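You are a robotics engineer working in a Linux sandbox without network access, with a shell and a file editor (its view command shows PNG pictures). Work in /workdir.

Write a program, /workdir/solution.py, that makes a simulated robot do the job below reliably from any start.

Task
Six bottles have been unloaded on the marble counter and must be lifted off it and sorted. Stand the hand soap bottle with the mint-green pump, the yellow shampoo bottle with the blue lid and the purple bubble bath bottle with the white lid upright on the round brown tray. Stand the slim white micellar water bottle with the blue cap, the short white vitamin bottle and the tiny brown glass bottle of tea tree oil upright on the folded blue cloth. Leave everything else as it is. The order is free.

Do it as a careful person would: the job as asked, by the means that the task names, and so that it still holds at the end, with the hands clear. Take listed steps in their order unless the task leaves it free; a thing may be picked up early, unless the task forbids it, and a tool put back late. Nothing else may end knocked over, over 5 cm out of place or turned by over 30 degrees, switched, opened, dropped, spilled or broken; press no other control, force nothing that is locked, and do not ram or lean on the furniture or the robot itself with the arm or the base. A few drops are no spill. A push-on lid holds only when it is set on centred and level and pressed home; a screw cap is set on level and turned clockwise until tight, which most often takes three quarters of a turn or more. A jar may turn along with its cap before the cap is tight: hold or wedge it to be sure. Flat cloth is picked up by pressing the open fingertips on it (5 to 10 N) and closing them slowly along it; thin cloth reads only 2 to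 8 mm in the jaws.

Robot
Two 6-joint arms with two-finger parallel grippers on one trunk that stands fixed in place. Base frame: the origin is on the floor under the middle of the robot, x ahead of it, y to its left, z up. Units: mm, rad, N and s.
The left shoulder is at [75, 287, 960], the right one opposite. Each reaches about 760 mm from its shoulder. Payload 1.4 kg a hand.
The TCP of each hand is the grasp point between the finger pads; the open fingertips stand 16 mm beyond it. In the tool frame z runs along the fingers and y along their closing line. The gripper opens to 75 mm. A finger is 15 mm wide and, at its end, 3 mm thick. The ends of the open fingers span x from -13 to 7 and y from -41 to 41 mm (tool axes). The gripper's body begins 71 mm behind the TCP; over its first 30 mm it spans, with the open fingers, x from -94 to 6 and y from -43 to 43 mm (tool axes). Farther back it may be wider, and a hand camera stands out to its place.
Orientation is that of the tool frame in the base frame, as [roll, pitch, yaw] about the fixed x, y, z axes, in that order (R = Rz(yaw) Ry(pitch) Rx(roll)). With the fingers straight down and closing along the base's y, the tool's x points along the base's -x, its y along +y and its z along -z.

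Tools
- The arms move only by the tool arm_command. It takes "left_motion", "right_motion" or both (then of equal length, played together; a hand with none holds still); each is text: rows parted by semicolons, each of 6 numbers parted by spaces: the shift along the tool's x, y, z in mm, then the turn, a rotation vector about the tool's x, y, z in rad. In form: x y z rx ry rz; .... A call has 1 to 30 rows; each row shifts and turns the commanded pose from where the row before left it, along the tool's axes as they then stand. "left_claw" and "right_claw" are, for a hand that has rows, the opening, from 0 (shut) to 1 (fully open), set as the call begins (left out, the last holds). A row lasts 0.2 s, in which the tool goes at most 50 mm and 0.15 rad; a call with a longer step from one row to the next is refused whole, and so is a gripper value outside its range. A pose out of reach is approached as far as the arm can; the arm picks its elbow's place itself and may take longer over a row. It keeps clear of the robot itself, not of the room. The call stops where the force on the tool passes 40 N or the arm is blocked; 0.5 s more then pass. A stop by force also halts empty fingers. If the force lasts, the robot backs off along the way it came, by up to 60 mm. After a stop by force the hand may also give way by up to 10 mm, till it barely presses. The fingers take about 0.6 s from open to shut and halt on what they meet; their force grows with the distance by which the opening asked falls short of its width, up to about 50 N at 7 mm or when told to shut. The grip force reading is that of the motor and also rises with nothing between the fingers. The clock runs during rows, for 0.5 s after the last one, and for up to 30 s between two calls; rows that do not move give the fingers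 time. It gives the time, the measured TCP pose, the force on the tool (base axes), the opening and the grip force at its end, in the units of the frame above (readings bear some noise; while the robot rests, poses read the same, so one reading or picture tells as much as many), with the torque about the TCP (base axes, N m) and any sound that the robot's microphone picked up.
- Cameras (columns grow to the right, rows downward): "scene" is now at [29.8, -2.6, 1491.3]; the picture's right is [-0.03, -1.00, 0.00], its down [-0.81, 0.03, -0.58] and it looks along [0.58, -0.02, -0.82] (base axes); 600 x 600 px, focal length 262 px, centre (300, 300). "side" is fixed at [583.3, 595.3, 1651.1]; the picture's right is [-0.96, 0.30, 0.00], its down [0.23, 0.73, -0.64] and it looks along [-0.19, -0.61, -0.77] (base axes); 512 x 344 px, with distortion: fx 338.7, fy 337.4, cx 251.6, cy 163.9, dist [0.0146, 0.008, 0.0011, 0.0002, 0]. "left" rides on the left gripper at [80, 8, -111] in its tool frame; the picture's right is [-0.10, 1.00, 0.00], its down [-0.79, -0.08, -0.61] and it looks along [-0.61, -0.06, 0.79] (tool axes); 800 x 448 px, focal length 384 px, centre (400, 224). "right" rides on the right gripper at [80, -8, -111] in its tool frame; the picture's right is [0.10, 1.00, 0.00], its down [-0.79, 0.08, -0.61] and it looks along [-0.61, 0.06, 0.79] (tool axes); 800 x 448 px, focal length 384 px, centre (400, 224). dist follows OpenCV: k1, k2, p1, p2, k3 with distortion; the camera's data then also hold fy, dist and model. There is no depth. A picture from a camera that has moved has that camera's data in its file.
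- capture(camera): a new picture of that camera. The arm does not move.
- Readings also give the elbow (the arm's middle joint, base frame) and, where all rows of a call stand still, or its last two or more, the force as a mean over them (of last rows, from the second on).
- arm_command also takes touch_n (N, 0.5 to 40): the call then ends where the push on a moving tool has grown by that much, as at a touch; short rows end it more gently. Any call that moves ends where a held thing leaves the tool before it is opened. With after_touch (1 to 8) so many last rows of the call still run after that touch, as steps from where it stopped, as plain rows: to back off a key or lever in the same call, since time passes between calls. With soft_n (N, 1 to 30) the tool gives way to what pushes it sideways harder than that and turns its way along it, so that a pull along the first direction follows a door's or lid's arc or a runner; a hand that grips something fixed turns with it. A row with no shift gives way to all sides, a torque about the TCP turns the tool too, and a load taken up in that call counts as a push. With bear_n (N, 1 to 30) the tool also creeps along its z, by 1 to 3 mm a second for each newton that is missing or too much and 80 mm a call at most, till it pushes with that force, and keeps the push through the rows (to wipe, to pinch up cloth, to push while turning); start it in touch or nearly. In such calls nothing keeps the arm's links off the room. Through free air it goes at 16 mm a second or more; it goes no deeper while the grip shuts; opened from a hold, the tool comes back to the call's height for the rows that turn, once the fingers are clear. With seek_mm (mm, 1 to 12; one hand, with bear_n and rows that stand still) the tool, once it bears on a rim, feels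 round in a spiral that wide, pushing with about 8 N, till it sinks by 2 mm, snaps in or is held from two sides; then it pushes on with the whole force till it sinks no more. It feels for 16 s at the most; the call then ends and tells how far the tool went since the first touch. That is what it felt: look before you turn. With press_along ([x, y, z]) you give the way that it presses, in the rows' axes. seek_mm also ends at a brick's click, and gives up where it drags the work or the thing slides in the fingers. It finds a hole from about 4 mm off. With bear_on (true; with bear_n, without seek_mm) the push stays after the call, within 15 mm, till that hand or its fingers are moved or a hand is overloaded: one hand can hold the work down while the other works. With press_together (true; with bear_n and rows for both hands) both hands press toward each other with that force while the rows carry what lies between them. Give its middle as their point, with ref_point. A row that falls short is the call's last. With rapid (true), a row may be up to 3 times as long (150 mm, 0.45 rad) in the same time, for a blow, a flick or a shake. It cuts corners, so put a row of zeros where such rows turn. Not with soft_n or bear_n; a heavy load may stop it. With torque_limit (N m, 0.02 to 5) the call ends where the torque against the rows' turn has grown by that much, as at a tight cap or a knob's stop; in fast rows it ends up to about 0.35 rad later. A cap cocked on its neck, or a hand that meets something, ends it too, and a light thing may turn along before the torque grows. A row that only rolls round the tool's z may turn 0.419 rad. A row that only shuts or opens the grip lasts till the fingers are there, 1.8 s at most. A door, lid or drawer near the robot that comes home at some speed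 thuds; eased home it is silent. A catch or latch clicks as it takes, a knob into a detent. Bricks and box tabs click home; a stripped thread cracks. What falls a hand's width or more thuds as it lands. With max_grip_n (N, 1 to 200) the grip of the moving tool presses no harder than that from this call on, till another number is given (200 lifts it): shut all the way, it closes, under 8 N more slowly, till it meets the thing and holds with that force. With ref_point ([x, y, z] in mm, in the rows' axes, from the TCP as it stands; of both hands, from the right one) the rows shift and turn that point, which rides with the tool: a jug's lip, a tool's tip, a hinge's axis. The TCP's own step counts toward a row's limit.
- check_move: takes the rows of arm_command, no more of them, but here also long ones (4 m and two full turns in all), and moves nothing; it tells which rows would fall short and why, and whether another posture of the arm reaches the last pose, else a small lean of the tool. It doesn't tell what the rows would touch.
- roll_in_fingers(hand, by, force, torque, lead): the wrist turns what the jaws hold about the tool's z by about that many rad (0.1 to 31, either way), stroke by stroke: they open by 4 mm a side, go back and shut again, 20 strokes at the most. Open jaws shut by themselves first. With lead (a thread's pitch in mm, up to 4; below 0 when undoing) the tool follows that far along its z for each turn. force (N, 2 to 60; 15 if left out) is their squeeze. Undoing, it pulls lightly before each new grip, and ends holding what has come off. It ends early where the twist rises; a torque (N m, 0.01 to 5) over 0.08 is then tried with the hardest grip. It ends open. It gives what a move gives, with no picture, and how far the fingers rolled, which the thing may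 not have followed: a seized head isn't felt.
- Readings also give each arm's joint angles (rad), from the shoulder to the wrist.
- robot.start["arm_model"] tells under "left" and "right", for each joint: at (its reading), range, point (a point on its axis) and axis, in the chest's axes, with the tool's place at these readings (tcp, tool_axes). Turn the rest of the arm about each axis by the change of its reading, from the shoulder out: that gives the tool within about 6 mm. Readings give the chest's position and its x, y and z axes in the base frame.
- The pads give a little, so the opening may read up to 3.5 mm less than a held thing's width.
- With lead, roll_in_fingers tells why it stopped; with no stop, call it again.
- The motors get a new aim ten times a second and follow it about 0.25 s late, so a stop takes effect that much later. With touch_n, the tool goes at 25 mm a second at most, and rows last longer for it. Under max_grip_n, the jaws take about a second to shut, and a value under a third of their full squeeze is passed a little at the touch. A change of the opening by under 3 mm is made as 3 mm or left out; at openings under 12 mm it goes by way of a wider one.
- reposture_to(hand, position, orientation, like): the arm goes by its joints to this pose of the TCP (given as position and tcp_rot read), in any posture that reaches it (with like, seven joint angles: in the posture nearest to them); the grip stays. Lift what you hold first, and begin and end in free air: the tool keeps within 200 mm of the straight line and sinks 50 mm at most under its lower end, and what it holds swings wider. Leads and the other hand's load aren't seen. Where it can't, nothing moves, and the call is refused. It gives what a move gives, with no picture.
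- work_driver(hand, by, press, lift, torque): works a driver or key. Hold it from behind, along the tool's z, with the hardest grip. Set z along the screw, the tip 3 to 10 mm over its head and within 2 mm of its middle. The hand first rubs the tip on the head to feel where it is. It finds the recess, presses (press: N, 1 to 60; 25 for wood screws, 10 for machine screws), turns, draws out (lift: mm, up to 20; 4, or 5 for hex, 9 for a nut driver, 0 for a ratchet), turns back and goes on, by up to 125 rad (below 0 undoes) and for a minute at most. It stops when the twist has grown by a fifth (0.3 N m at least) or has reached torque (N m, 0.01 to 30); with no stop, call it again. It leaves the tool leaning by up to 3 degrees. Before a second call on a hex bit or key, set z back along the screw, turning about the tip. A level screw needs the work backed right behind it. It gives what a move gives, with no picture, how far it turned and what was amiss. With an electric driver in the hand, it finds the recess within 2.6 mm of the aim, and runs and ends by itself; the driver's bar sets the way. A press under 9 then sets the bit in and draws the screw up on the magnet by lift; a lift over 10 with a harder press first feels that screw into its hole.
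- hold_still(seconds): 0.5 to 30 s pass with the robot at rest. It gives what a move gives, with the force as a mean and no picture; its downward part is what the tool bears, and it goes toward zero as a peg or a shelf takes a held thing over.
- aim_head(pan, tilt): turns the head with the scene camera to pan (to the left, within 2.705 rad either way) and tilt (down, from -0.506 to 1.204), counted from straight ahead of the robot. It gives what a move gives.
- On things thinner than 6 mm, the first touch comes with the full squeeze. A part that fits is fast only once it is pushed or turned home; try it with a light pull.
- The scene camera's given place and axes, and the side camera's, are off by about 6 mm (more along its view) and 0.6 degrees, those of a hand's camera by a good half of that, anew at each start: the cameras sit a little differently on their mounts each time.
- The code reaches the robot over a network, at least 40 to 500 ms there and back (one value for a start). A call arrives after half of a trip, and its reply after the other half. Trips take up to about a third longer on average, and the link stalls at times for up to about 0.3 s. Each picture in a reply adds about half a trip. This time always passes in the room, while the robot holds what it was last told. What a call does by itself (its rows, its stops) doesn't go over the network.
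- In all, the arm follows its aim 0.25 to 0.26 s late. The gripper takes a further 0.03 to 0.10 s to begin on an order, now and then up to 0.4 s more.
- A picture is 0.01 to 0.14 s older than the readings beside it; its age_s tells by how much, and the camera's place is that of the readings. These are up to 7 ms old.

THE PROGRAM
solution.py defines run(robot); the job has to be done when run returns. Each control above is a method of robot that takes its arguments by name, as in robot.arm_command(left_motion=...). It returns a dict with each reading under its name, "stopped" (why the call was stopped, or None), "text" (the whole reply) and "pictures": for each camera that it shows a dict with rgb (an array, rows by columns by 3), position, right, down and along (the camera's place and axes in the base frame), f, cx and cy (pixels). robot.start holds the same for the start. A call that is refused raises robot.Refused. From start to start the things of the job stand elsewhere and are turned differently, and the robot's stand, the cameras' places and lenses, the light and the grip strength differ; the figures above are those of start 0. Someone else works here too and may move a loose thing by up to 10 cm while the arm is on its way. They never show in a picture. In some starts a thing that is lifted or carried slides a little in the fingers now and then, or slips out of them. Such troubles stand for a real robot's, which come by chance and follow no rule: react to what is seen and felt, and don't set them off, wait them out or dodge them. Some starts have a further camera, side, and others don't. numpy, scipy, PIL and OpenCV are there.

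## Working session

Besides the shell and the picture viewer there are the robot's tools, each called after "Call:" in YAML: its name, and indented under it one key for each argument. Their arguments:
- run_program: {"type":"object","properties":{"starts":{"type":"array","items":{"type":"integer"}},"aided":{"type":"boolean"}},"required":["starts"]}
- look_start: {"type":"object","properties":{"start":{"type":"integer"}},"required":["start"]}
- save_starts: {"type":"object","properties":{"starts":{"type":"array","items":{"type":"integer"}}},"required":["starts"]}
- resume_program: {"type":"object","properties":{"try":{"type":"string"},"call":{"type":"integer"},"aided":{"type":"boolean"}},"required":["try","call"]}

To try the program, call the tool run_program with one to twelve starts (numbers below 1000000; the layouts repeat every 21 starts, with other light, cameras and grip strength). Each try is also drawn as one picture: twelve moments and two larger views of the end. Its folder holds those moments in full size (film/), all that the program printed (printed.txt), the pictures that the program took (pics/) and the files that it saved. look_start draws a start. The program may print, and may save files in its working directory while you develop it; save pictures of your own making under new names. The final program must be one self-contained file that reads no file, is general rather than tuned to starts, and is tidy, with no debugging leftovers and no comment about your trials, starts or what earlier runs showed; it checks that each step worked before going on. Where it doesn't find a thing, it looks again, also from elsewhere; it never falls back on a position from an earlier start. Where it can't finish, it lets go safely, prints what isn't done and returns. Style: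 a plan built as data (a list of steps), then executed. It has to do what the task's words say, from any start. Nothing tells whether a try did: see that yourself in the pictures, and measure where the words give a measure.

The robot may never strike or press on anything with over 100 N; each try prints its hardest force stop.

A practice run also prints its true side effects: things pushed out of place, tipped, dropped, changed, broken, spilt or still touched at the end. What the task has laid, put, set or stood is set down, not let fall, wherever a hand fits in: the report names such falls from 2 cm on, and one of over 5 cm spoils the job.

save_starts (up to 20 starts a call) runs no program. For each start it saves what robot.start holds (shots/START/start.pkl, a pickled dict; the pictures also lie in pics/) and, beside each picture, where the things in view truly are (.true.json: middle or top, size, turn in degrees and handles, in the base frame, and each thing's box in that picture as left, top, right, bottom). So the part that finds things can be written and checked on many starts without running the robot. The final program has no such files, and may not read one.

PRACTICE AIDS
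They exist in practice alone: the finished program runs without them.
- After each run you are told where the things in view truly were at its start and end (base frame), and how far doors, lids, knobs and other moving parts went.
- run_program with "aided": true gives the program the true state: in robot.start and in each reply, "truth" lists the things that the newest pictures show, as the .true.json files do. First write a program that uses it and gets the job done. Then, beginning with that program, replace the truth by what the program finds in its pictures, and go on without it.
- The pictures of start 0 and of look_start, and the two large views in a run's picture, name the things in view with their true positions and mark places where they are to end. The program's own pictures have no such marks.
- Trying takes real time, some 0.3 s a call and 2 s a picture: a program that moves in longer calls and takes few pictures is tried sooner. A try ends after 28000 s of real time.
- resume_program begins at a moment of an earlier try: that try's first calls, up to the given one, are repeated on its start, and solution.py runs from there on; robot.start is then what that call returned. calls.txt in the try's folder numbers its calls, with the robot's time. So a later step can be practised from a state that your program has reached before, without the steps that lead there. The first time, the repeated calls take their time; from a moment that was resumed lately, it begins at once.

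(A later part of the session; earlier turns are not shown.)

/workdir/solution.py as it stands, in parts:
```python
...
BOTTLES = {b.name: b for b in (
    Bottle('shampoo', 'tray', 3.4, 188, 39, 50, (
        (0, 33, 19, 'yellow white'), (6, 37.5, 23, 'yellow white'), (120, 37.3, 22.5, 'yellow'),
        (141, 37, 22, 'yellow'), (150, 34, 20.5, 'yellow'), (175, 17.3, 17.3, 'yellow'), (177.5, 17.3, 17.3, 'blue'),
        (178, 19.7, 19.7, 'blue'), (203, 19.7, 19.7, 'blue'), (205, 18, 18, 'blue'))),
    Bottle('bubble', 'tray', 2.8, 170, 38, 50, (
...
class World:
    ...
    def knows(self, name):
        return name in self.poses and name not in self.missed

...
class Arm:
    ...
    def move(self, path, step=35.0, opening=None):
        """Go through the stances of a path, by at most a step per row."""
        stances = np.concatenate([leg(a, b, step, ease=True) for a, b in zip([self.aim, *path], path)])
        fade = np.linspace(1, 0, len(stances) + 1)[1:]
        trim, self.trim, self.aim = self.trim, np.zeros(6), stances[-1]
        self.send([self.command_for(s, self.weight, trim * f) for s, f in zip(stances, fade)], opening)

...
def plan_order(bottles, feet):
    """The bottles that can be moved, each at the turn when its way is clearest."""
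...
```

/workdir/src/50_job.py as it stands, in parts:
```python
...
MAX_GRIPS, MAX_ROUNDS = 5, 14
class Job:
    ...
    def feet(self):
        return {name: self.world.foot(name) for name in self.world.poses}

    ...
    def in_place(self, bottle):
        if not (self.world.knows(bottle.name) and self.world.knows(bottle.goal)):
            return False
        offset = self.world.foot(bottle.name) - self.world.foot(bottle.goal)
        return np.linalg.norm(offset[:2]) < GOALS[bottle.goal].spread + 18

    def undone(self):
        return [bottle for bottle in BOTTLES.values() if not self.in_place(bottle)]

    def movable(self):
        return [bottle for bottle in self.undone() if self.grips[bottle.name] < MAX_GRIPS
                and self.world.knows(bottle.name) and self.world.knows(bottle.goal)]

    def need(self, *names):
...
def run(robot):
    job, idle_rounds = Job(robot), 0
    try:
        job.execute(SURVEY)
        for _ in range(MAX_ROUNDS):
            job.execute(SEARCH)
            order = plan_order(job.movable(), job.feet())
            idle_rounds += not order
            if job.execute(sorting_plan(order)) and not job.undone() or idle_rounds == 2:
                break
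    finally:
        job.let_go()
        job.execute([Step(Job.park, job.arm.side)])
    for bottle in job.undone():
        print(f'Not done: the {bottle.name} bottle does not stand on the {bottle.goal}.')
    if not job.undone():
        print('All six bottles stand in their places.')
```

```bash
cd /workdir; cat runs/009_start3/out.txt; echo; cat runs/009_start13/out.txt
```

```text
  2 survey from (left hand) 3.2s sha? bub=8 soa? mic? oil=6 vit=1 tra=21 clo=18
  4 survey from (left hand) 1.9s sha=15 bub=9 soa=22 mic=8 oil=5 vit=4 tra=14 clo=14
  6 survey from (left hand) 0.4s sha~13 bub~8 soa~20 mic=6 oil=4 vit=3 tra=13 clo=13
  9 survey from (right hand) 0.6s sha=4 bub=2 soa=4 mic~2 oil=2 vit~1 tra=7 clo=6
 11 survey from (right hand) 0.6s sha=3 bub=2 soa~3 mic=2 oil=1 vit=1 tra=5 clo=4
 13 survey from (right hand) 0.6s sha=3 bub=1 soa=4 mic~1 oil=1 vit~1 tra=7 clo=3
 16 size up (vitamin)      0.7s sha=2 bub=1 soa=4 mic=1 oil=0 vit=1 tra=6 clo=3
 18 approach (vitamin)     0.6s sha=2 bub=2 soa=4 mic=1 oil=0 vit=1 tra~6 clo=3 m0.86/0.88
 20 approach (vitamin)     0.5s sha~2 bub=2 soa=3 mic=1 oil=1 vit=1 tra~6 clo~3 m0.84/0.75
 22 approach (vitamin)     0.4s sha~1 bub=1 soa=3 mic=1 oil=1 vit=0 tra~6 clo~3 m0.88/0.78
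 25 grip (vitamin)         0.3s sha~1 bub~1 soa=3 mic~1 oil=2 vit=0 tra~6 clo~3 m0.88/0.70
 30 lift (vitamin)         0.4s sha~1 bub~1 soa~3 mic~1 oil=2 vit? tra~6 clo~3 slide -0.6 open 49.7 foot 29 true 28 tilt 1 dxy [-2.  -0.4]
 33 carry (vitamin)        0.2s sha~1 bub~1 soa~3 mic~1 oil~2 vit? tra~6 clo~3 slide -0.2 open 49.7 foot 42 true 40 tilt 0 dxy [-0.1  3.4]
 36 carry (vitamin)        0.4s sha~1 bub~1 soa~3 mic~1 oil~2 vit? tra~6 clo=3 slide -0.2 open 49.7 foot 39 true 34 tilt 0 dxy [3.8 3.2]
    down in 7 at 3.7 force [-3.6, 0.6, 1.2]
 48 withdraw (vitamin)     0.1s sha~1 bub~1 soa~3 mic~1 oil~2 vit=3 tra~6 clo~4 m0.94/0.81
 51 size up (bubble)       0.9s sha=3 bub=1 soa=3 mic~1 oil=2 vit=3 tra=6 clo=2 m0.81/0.95
 53 approach (bubble)      0.9s sha~3 bub=2 soa=5 mic=1 oil=2 vit=3 tra=6 clo~3 m0.91/0.79
 55 approach (bubble)      0.7s sha~3 bub=3 soa=5 mic=1 oil=3 vit=3 tra=6 clo~3 m0.93/0.79
 57 approach (bubble)      0.4s sha~3 bub=2 soa~6 mic=1 oil~3 vit=3 tra~6 clo~2 m0.92/0.83
 61 grip (bubble)          0.5s sha~3 bub=1 soa~6 mic=1 oil=4 vit=3 tra~6 clo~2 m0.92/0.78
 66 lift (bubble)          0.5s sha~3 bub? soa~6 mic=1 oil~4 vit~3 tra~6 clo~2 slide 0.9 open 38.2 foot 30 true 30 tilt 1 dxy [-0.1 -1.6]
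 69 carry (bubble)         0.5s sha~3 bub? soa~6 mic~1 oil~4 vit=3 tra~6 clo~2 slide 1.0 open 38.2 foot 40 true 43 tilt 0 dxy [ 0.5 -0.4]
 73 carry (bubble)         0.4s sha~3 bub? soa~6 mic~1 oil~4 vit=2 tra~7 clo~2 slide 1.0 open 38.2 foot 42 true 44 tilt 0 dxy [0.6 0.3]
    down in 9 at -2.8 force [-4.2, -0.5, 1.4]
 87 withdraw (bubble)      0.3s sha~3 bub=1 soa~6 mic~1 oil~4 vit=2 tra~6 clo~2 m0.93/0.79
 89 size up (shampoo)      0.6s sha=2 bub=2 soa=4 mic~1 oil~4 vit=2 tra=6 clo=1 m0.94/0.80
 91 approach (shampoo)     0.7s sha=2 bub=2 soa=4 mic~1 oil~4 vit~2 tra=6 clo~1 m0.96/0.82
 93 approach (shampoo)     0.6s sha=2 bub=2 soa=5 mic~1 oil~4 vit~2 tra=6 clo~1 m0.97/0.80
 95 approach (shampoo)     0.5s sha=1 bub=2 soa=6 mic~1 oil~4 vit~2 tra~6 clo~1 m0.97/0.86
100 grip (shampoo)         0.3s sha=1 bub=1 soa~7 mic~1 oil~4 vit~2 tra~6 clo~1 m0.95/0.72
106 lift (shampoo)         0.4s sha? bub~1 soa~7 mic~1 oil~4 vit~2 tra~6 clo~1 slide 1.3 open 40.0 foot 31 true 30 tilt 0 dxy [-1.3  0.6]
109 carry (shampoo)        0.9s sha? bub=1 soa=8 mic~1 oil~4 vit=2 tra~6 clo~1 slide 1.3 open 40.0 foot 40 true 40 tilt 0 dxy [-0.1 -1.9]
111 carry (shampoo)        0.6s sha? bub~1 soa~8 mic~1 oil~4 vit=2 tra~6 clo~1 slide 1.4 open 40.0 foot 41 true 42 tilt 0 dxy [-0.6 -1.8]
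115 carry (shampoo)        0.6s sha? bub=2 soa~8 mic~1 oil~4 vit~2 tra~6 clo~1 slide 1.6 open 40.0 foot 42 true 44 tilt 1 dxy [-2.3 -0.4]
119 carry (shampoo)        0.4s sha? bub~2 soa~8 mic~1 oil~4 vit~2 tra~6 clo~1 slide 1.7 open 40.0 foot 43 true 42 tilt 0 dxy [ 0.3 -0.7]
    down in 9 at -0.9 force [0.1, -0.8, 0.1]
133 withdraw (shampoo)     0.4s sha=2 bub=0 soa~8 mic~1 oil~4 vit~2 tra~6 clo~1 m0.95/0.77
135 size up (soap)         0.8s sha=1 bub=2 soa=4 mic~1 oil~4 vit=1 tra=7 clo=1 m0.97/0.55
137 approach (soap)        0.6s sha=2 bub=2 soa=3 mic~1 oil~4 vit~1 tra=7 clo~1 m0.85/0.95
139 approach (soap)        0.6s sha=3 bub=2 soa=2 mic~1 oil~4 vit~1 tra~7 clo~1 m0.86/0.93
141 approach (soap)        0.6s sha=3 bub=3 soa=2 mic~1 oil~4 vit~1 tra~7 clo~1 m0.83/0.94
144 grip (soap)            0.6s sha=3 bub=3 soa=2 mic~1 oil~4 vit~2 tra~7 clo~0 m0.84/0.94
150 lift (soap)            0.6s sha=3 bub~3 soa? mic~1 oil~4 vit~2 tra~7 clo~0 slide 2.4 open 64.1 foot 25 true 27 tilt 1 dxy [-0.5  2. ]
153 carry (soap)           0.7s sha~3 bub=3 soa? mic~1 oil~4 vit~2 tra~7 clo~0 slide 1.5 open 64.1 foot 41 true 43 tilt 1 dxy [0.1 2. ]
156 carry (soap)           0.6s sha~2 bub~3 soa? mic~1 oil~4 vit=2 tra~7 clo~0 slide 1.8 open 64.1 foot 40 true 43 tilt 1 dxy [-1.1  1.7]
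    down in 9 at -3.5 force [-0.1, -0.2, 1.3]
170 withdraw (soap)        0.7s sha=3 bub=4 soa=4 mic~1 oil~4 vit=3 tra~7 clo~0 m0.83/0.88
173 size up (oil)          0.9s sha=3 bub=3 soa=2 mic~1 oil=1 vit=3 tra=5 clo=3 m0.86/0.91
175 approach (oil)         0.8s sha=2 bub=3 soa=1 mic~1 oil=1 vit=2 tra~5 clo=3 m0.88/0.79
177 approach (oil)         0.7s sha=2 bub=2 soa=1 mic~1 oil=1 vit=2 tra~5 clo~3 m0.86/0.75
179 approach (oil)         0.7s sha=2 bub=2 soa=1 mic~1 oil=1 vit=3 tra~5 clo~3 m0.95/0.79
182 grip (oil)             0.7s sha=3 bub=1 soa=1 mic~2 oil=1 vit=3 tra~5 clo~3 m0.96/0.82
189 lift (oil)             0.6s sha~3 bub~1 soa=1 mic~1 oil? vit=3 tra~5 clo~3 slide 0.4 open 30.6 foot 28 true 29 tilt 2 dxy [-0.2  0.9]
192 carry (oil)            1.0s sha=3 bub=2 soa=1 mic~2 oil? vit=3 tra~5 clo~3 slide 0.5 open 30.6 foot 41 true 42 tilt 1 dxy [0.6 2. ]
196 carry (oil)            0.7s sha~4 bub=3 soa~2 mic~1 oil? vit=2 tra~5 clo~3 slide 0.6 open 30.6 foot 26 true 30 tilt 1 dxy [-1.9  2.8]
    down in 7 at -0.5 force [6.9, -1.5, 1.8]
208 withdraw (oil)         0.6s sha=4 bub=3 soa~2 mic~1 oil=2 vit=2 tra~5 clo~4 m0.94/0.80
210 size up (micellar)     0.5s sha~3 bub~3 soa~2 mic=3 oil=3 vit=3 tra~5 clo=5 m0.96/0.91
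212 approach (micellar)    0.3s sha~3 bub~3 soa~1 mic=3 oil~3 vit=3 tra~5 clo=5 m0.82/0.90
214 approach (micellar)    0.2s sha~3 bub~3 soa~1 mic=4 oil~3 vit=4 tra~5 clo~5 m0.85/0.87
216 approach (micellar)    0.2s sha~3 bub~3 soa~1 mic=4 oil~3 vit=4 tra~5 clo~5 m0.88/0.69
222 grip (micellar)        0.2s sha~3 bub~3 soa~1 mic=4 oil~3 vit~4 tra~5 clo~5 m0.88/0.61
228 lift (micellar)        0.3s sha~3 bub~3 soa~1 mic? oil~3 vit~4 tra~5 clo~5 slide 0.9 open 43.9 foot 32 true 31 tilt 1 dxy [-1.2  4.3]
232 carry (micellar)       0.4s sha~3 bub~3 soa~1 mic? oil~3 vit=3 tra~5 clo~5 slide 2.1 open 43.9 foot 38 true 40 tilt 0 dxy [1.1 1.8]
235 carry (micellar)       0.5s sha~3 bub~3 soa~1 mic? oil=2 vit=3 tra~5 clo~5 slide 2.2 open 43.9 foot 42 true 45 tilt 0 dxy [1.  2.3]
238 carry (micellar)       0.6s sha~3 bub=2 soa~1 mic? oil=2 vit=2 tra~5 clo=5 slide 1.8 open 43.9 foot 43 true 46 tilt 1 dxy [1.5 1.7]
    down in 8 at -2.2 force [1.6, 0.3, 1.5]
251 withdraw (micellar)    0.8s sha=3 bub=2 soa~1 mic=2 oil=2 vit=2 tra~5 clo~5 m0.95/0.70
254 inspect (tray)         0.7s sha=2 bub=2 soa=2 mic=1 oil~2 vit~2 tra=6 clo=4 m0.83/0.81
257 inspect (cloth)        0.8s sha=2 bub=2 soa=1 mic=1 oil=2 vit=2 tra=3 clo=4 m0.96/0.92
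PRINT All six bottles stand in their places.
END 258 calls, time 338.6 sha 59/0 bub 60/0 soa 60/0 mic 43/0 oil 45/0 vit 49/0

  2 survey from (left hand) 3.3s sha=53 bub? soa? mic=3 oil=9 vit=5 tra=15 clo=11
  4 survey from (left hand) 1.7s sha~46 bub=10 soa=11 mic=2 oil=6 vit=3 tra=10 clo=9
  6 survey from (left hand) 0.4s sha~45 bub~8 soa~9 mic=2 oil=5 vit=3 tra=9 clo=7
  9 survey from (right hand) 0.9s sha=2 bub=1 soa=5 mic~2 oil~1 vit~3 tra=3 clo=2
 11 survey from (right hand) 0.6s sha=1 bub=1 soa~5 mic=2 oil=2 vit=2 tra=3 clo=3
 13 survey from (right hand) 0.6s sha=1 bub=1 soa=8 mic~2 oil=2 vit~2 tra=4 clo=3
 15 size up (bubble)       0.7s sha=0 bub=1 soa=8 mic=2 oil=2 vit=2 tra=4 clo=2
 17 approach (bubble)      0.7s sha=1 bub=2 soa=8 mic=1 oil=2 vit=1 tra=4 clo=2 m0.92/0.83
 19 approach (bubble)      0.6s sha=1 bub=2 soa=9 mic=1 oil=2 vit=1 tra=3 clo~1 m0.94/0.74
 21 approach (bubble)      0.5s sha~1 bub=3 soa=11 mic=1 oil=3 vit=1 tra~3 clo~1 m0.95/0.75
 26 grip (bubble)          0.5s sha~1 bub=4 soa=13 mic=1 oil=3 vit=0 tra~3 clo~1 m0.95/0.75
 32 lift (bubble)          0.7s sha~1 bub? soa=12 mic=2 oil=3 vit=0 tra=3 clo~1 slide 0.6 open 41.3 foot 31 true 32 tilt 1 dxy [-0.1 -3.9]
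 35 carry (bubble)         0.4s sha~1 bub? soa~13 mic=2 oil~3 vit~0 tra~3 clo=1 slide 0.5 open 41.3 foot 38 true 38 tilt 1 dxy [ 1.8 -2.2]
 39 carry (bubble)         0.5s sha~1 bub? soa~13 mic~2 oil~3 vit~0 tra~3 clo~1 slide 0.5 open 41.3 foot 41 true 39 tilt 1 dxy [ 2.6 -1.9]
    down in 6 at 3.0 force [9.2, 4.2, 1.8]
 50 withdraw (bubble)      0.3s sha~1 bub=2 soa~13 mic~2 oil~3 vit~0 tra~3 clo=1 m0.94/0.84
 52 size up (shampoo)      0.8s sha=1 bub=1 soa=11 mic~2 oil=2 vit~0 tra=4 clo=2 m0.96/0.70
 54 approach (shampoo)     0.6s sha=0 bub=1 soa=10 mic~2 oil~2 vit~0 tra=4 clo~2 m0.93/0.79
 56 approach (shampoo)     0.5s sha=1 bub=1 soa~10 mic~2 oil~2 vit~0 tra=4 clo~2 m0.97/0.79
 58 approach (shampoo)     0.4s sha=1 bub=2 soa~10 mic~2 oil~2 vit~0 tra~4 clo~2 m0.96/0.73
 62 grip (shampoo)         0.4s sha=1 bub=2 soa~10 mic~2 oil~2 vit~0 tra~4 clo~2 m0.95/0.71
 69 lift (shampoo)         0.7s sha? bub=2 soa~10 mic~2 oil~2 vit~0 tra=4 clo~2 slide 0.8 open 40.0 foot 34 true 34 tilt 1 dxy [-2.1 -0.6]
 71 carry (shampoo)        0.7s sha? bub=2 soa=9 mic~2 oil~2 vit~0 tra~4 clo~2 slide 0.9 open 40.0 foot 37 true 37 tilt 1 dxy [-3.9 -1.9]
 73 carry (shampoo)        0.6s sha? bub=2 soa~9 mic~2 oil~2 vit~0 tra~4 clo~2 slide 0.9 open 40.0 foot 41 true 42 tilt 0 dxy [-0.3 -0.1]
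 77 carry (shampoo)        0.5s sha? bub=3 soa~9 mic~2 oil~2 vit~0 tra~4 clo~2 slide 0.9 open 40.0 foot 42 true 42 tilt 0 dxy [-2.5  0.7]
    down in 6 at 1.1 force [8.7, 1.7, 0.6]
 88 withdraw (shampoo)     0.3s sha=1 bub=3 soa~9 mic~2 oil~2 vit~0 tra~4 clo~2 m0.94/0.77
 90 size up (soap)         0.7s sha=1 bub=1 soa=5 mic~2 oil~2 vit~0 tra=4 clo=3 m0.95/0.37
 92 approach (soap)        0.6s sha=1 bub=1 soa=5 mic~2 oil~2 vit~0 tra=4 clo~2 m0.86/0.94
 94 approach (soap)        0.6s sha=1 bub=1 soa=4 mic~2 oil~2 vit~0 tra~5 clo~2 m0.86/0.93
 96 approach (soap)        0.6s sha=1 bub=1 soa=4 mic~1 oil~2 vit~0 tra~5 clo~2 m0.84/0.93
 99 grip (soap)            0.5s sha=1 bub=1 soa=4 mic~1 oil~2 vit~0 tra~5 clo~2 m0.80/0.93
105 lift (soap)            0.9s sha=1 bub=1 soa? mic~1 oil~2 vit~0 tra~5 clo~2 slide 1.9 open 64.0 foot 26 true 30 tilt 1 dxy [-3.4 -1.2]
108 carry (soap)           0.7s sha~1 bub=1 soa? mic~1 oil~2 vit~0 tra~5 clo~2 slide 2.7 open 64.0 foot 42 true 47 tilt 1 dxy [-1.4 -0.6]
110 carry (soap)           0.6s sha~1 bub~1 soa? mic~1 oil~2 vit~0 tra~5 clo~2 slide 1.8 open 64.0 foot 42 true 45 tilt 1 dxy [-1.  -0.7]
    down in 10 at -2.8 force [-0.3, -0.6, 0.5]
125 withdraw (soap)        0.6s sha=1 bub=2 soa=3 mic~1 oil~2 vit~0 tra~5 clo~2 m0.86/0.90
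128 size up (oil)          1.1s sha=1 bub=0 soa=1 mic=1 oil=1 vit=1 tra=4 clo=2 m0.88/0.92
130 approach (oil)         0.9s sha=2 bub=1 soa=1 mic=1 oil=1 vit=1 tra~4 clo=2 m0.87/0.79
132 approach (oil)         0.7s sha=2 bub=1 soa=1 mic=1 oil=1 vit~1 tra~4 clo~2 m0.89/0.76
134 approach (oil)         0.7s sha=3 bub=1 soa=2 mic~1 oil=1 vit~2 tra~4 clo~2 m0.93/0.75
138 grip (oil)             0.7s sha=3 bub=1 soa=3 mic~1 oil=1 vit~2 tra~4 clo~2 m0.94/0.67
145 lift (oil)             0.4s sha~3 bub~1 soa~3 mic~1 oil? vit~2 tra~4 clo~2 slide -0.3 open 30.7 foot 34 true 33 tilt 1 dxy [1.1 1.5]
148 carry (oil)            1.0s sha=3 bub=2 soa=3 mic~1 oil? vit~2 tra~4 clo~3 slide -0.2 open 30.7 foot 41 true 40 tilt 0 dxy [1.9 2.5]
151 carry (oil)            0.5s sha~3 bub~2 soa~3 mic~1 oil? vit~2 tra~4 clo=3 slide 0.2 open 30.7 foot 41 true 40 tilt 1 dxy [1.7 1.9]
    down in 6 at 0.7 force [-0.6, 0.0, 2.2]
162 withdraw (oil)         0.4s sha~3 bub=3 soa~4 mic~1 oil=2 vit~2 tra~4 clo=0 m0.95/0.76
164 size up (vitamin)      1.0s sha=2 bub=2 soa=4 mic=1 oil=0 vit=1 tra=3 clo=1 m0.96/0.86
166 approach (vitamin)     1.0s sha=3 bub=2 soa=3 mic=1 oil=1 vit=2 tra~3 clo=1 m0.83/0.87
168 approach (vitamin)     0.8s sha=4 bub=2 soa=3 mic=1 oil=1 vit=1 tra~3 clo~1 m0.80/0.82
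170 approach (vitamin)     0.6s sha=4 bub=4 soa~3 mic=2 oil=1 vit=2 tra~3 clo~1 m0.83/0.75
173 grip (vitamin)         0.4s sha~4 bub=5 soa~3 mic~2 oil=2 vit=3 tra~3 clo~1 m0.88/0.47
180 lift (vitamin)         0.7s sha~4 bub=5 soa~3 mic~2 oil=2 vit? tra~3 clo~1 slide 0.7 open 49.9 foot 32 true 31 tilt 1 dxy [2.  2.7]
183 carry (vitamin)        1.1s sha=4 bub=4 soa=6 mic=2 oil~1 vit? tra~3 clo~1 slide 1.4 open 49.9 foot 41 true 40 tilt 1 dxy [3.  2.4]
186 carry (vitamin)        0.8s sha=3 bub=3 soa=7 mic~2 oil=1 vit? tra~3 clo=2 slide 1.4 open 49.9 foot 39 true 39 tilt 1 dxy [2.8 1.2]
189 carry (vitamin)        0.8s sha=4 bub=3 soa~7 mic~2 oil=0 vit? tra~3 clo~2 slide 1.4 open 49.9 foot 41 true 40 tilt 1 dxy [3.3 0.7]
    down in 6 at 0.7 force [2.1, -0.7, 1.9]
200 withdraw (vitamin)     0.8s sha=3 bub=3 soa=8 mic~2 oil=1 vit=2 tra~3 clo=1 m0.90/0.84
202 size up (micellar)     1.0s sha=3 bub=2 soa=7 mic=2 oil=1 vit=1 tra=3 clo=1 m0.84/0.81
204 approach (micellar)    0.8s sha=3 bub=2 soa~7 mic=1 oil=1 vit=1 tra~3 clo=1 m0.90/0.93
206 approach (micellar)    0.4s sha~3 bub=2 soa~7 mic=1 oil=1 vit=1 tra~3 clo=1 m0.90/0.88
208 approach (micellar)    0.5s sha~3 bub=2 soa~7 mic=1 oil=1 vit=1 tra~3 clo~1 m0.91/0.71
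214 grip (micellar)        0.3s sha~3 bub~2 soa~7 mic=1 oil=1 vit=2 tra~3 clo~1 m0.91/0.56
220 lift (micellar)        0.5s sha~3 bub~2 soa~7 mic? oil=1 vit=2 tra~3 clo~1 slide 1.8 open 43.8 foot 30 true 30 tilt 1 dxy [-0.4  1.6]
223 carry (micellar)       0.7s sha=2 bub=2 soa~7 mic? oil=1 vit=1 tra~3 clo=1 slide 2.8 open 43.8 foot 42 true 44 tilt 0 dxy [1.5 0.9]
    down in 7 at -1.9 force [-1.1, 1.5, 1.4]
235 withdraw (micellar)    0.8s sha=3 bub=2 soa=7 mic=2 oil=1 vit=1 tra~3 clo~1 m0.97/0.80
238 inspect (tray)         1.1s sha=3 bub=2 soa=2 mic=1 oil=1 vit=1 tra=3 clo=1 m0.92/0.90
241 inspect (cloth)        0.8s sha=2 bub=2 soa=2 mic=1 oil=1 vit=0 tra=3 clo=1 m0.96/0.93
PRINT All six bottles stand in their places.
END 242 calls, time 337.8 sha 62/0 bub 63/0 soa 52/0 mic 39/0 oil 45/0 vit 49/0
```

View /workdir/runs/009_start3/film.png

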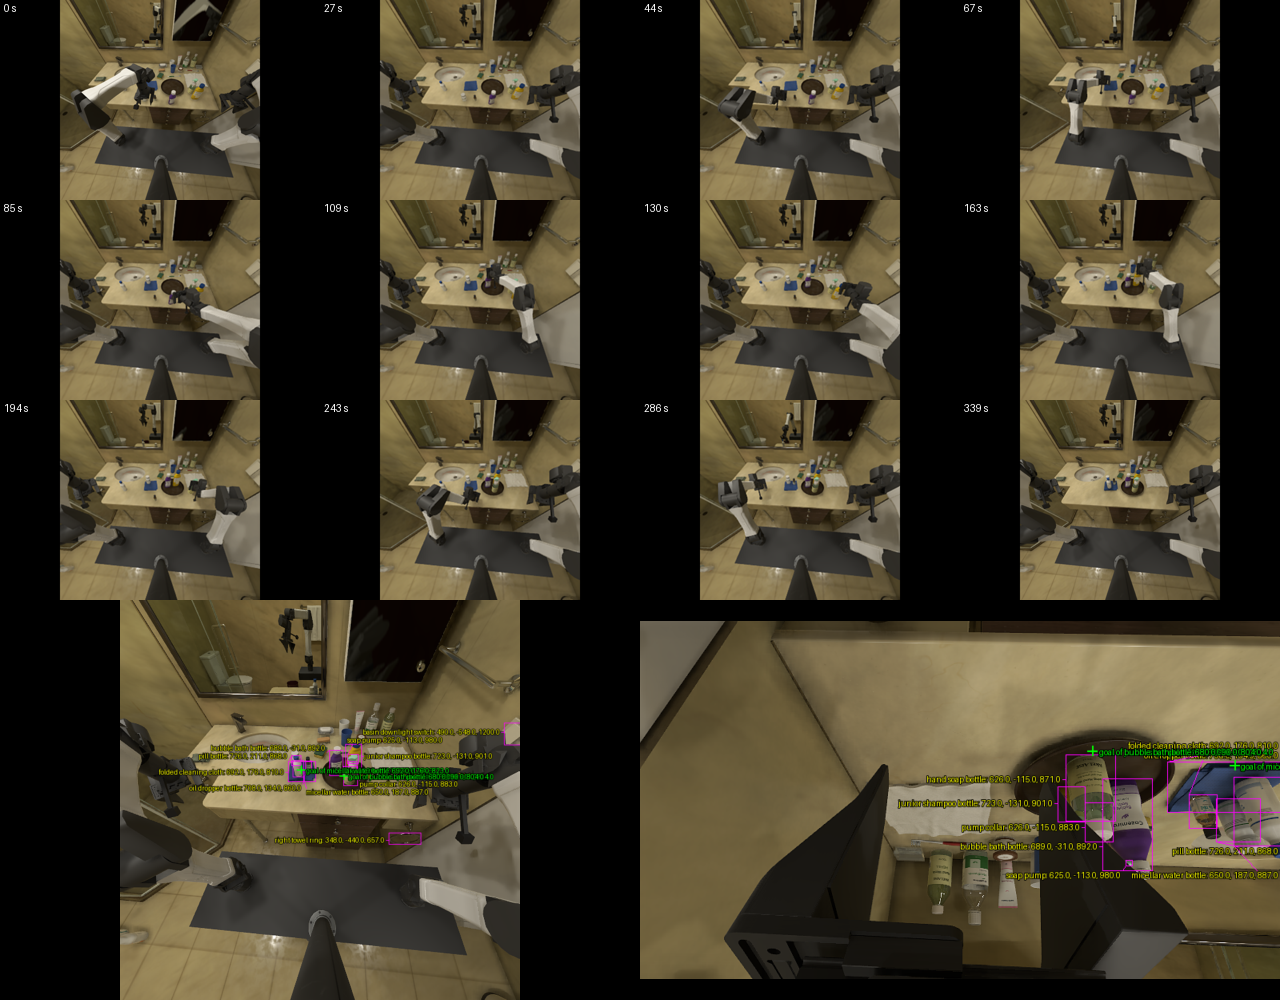

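```bash
cd /workdir && python3 - <<'E'
p='src/50_job.py'; s=open(p).read()
s=s.replace('''    def movable(self):
        return [bottle for bottle in self.undone() if self.grips[bottle.name] < MAX_GRIPS
                and self.world.knows(bottle.name) and self.world.knows(bottle.goal)]
''','''    def next_order(self):
        """The bottles to move. One that is on its goal is moved again only to make room for another."""
        movable = [bottle for bottle in BOTTLES.values() if self.grips[bottle.name] < MAX_GRIPS
                   and self.world.knows(bottle.name) and self.world.knows(bottle.goal)]
        wanted = [bottle for bottle in movable if not self.in_place(bottle)]
        spare = [bottle for bottle in movable if self.in_place(bottle) and bottle.goal in {b.goal for b in wanted}]
        best = []
        for again in itertools.chain(*(itertools.combinations(spare, count) for count in range(3))):
            order = plan_order([*again, *wanted], self.feet())
            best = max(best, order, key=lambda bottles: len(set(bottles) & set(wanted)))
            if set(wanted) <= set(best):
                break
        return best
''')
s=s.replace("order = plan_order(job.movable(), job.feet())","order = job.next_order()")
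open(p,'w').write(s)
E
export OMP_NUM_THREADS=1 OPENBLAS_NUM_THREADS=1
cat src/*.py dev/wrap.py > solution.py; timeout 500 python3 dev/mock.py sm 4 7 8
```

```text
4 205 84 least 9 22s [59, 62, 63, 46, 46, 44] slide shampoo 13; slip shampoo; carry (shampoo): the right arm was stopped: left the tool; slide vitamin 9; slip bubble; lift (bubble): the right arm was stopped: left the tool; slide bubble 14; slip oil; carry (oil): the left arm was stopped: left the tool; OK
7 205 86 least 23 7s [60, 60, 59, 46, 45, 45] slip shampoo; lift (shampoo): the right arm was stopped: left the tool; slide shampoo 4; slip shampoo; carry (shampoo): the right arm was stopped: left the tool; slide oil 5; slide micellar 15; slip vitamin; carry (vitamin): the left arm was stopped: left the tool; slide vitamin 18; size up (soap): there is no room to move it; OK
8 180 73 least 15 13s [61, 60, 60, 48, 45, 47] slide shampoo 6; slip bubble; carry (bubble): the right arm was stopped: left the tool; slide oil 15; OK
```

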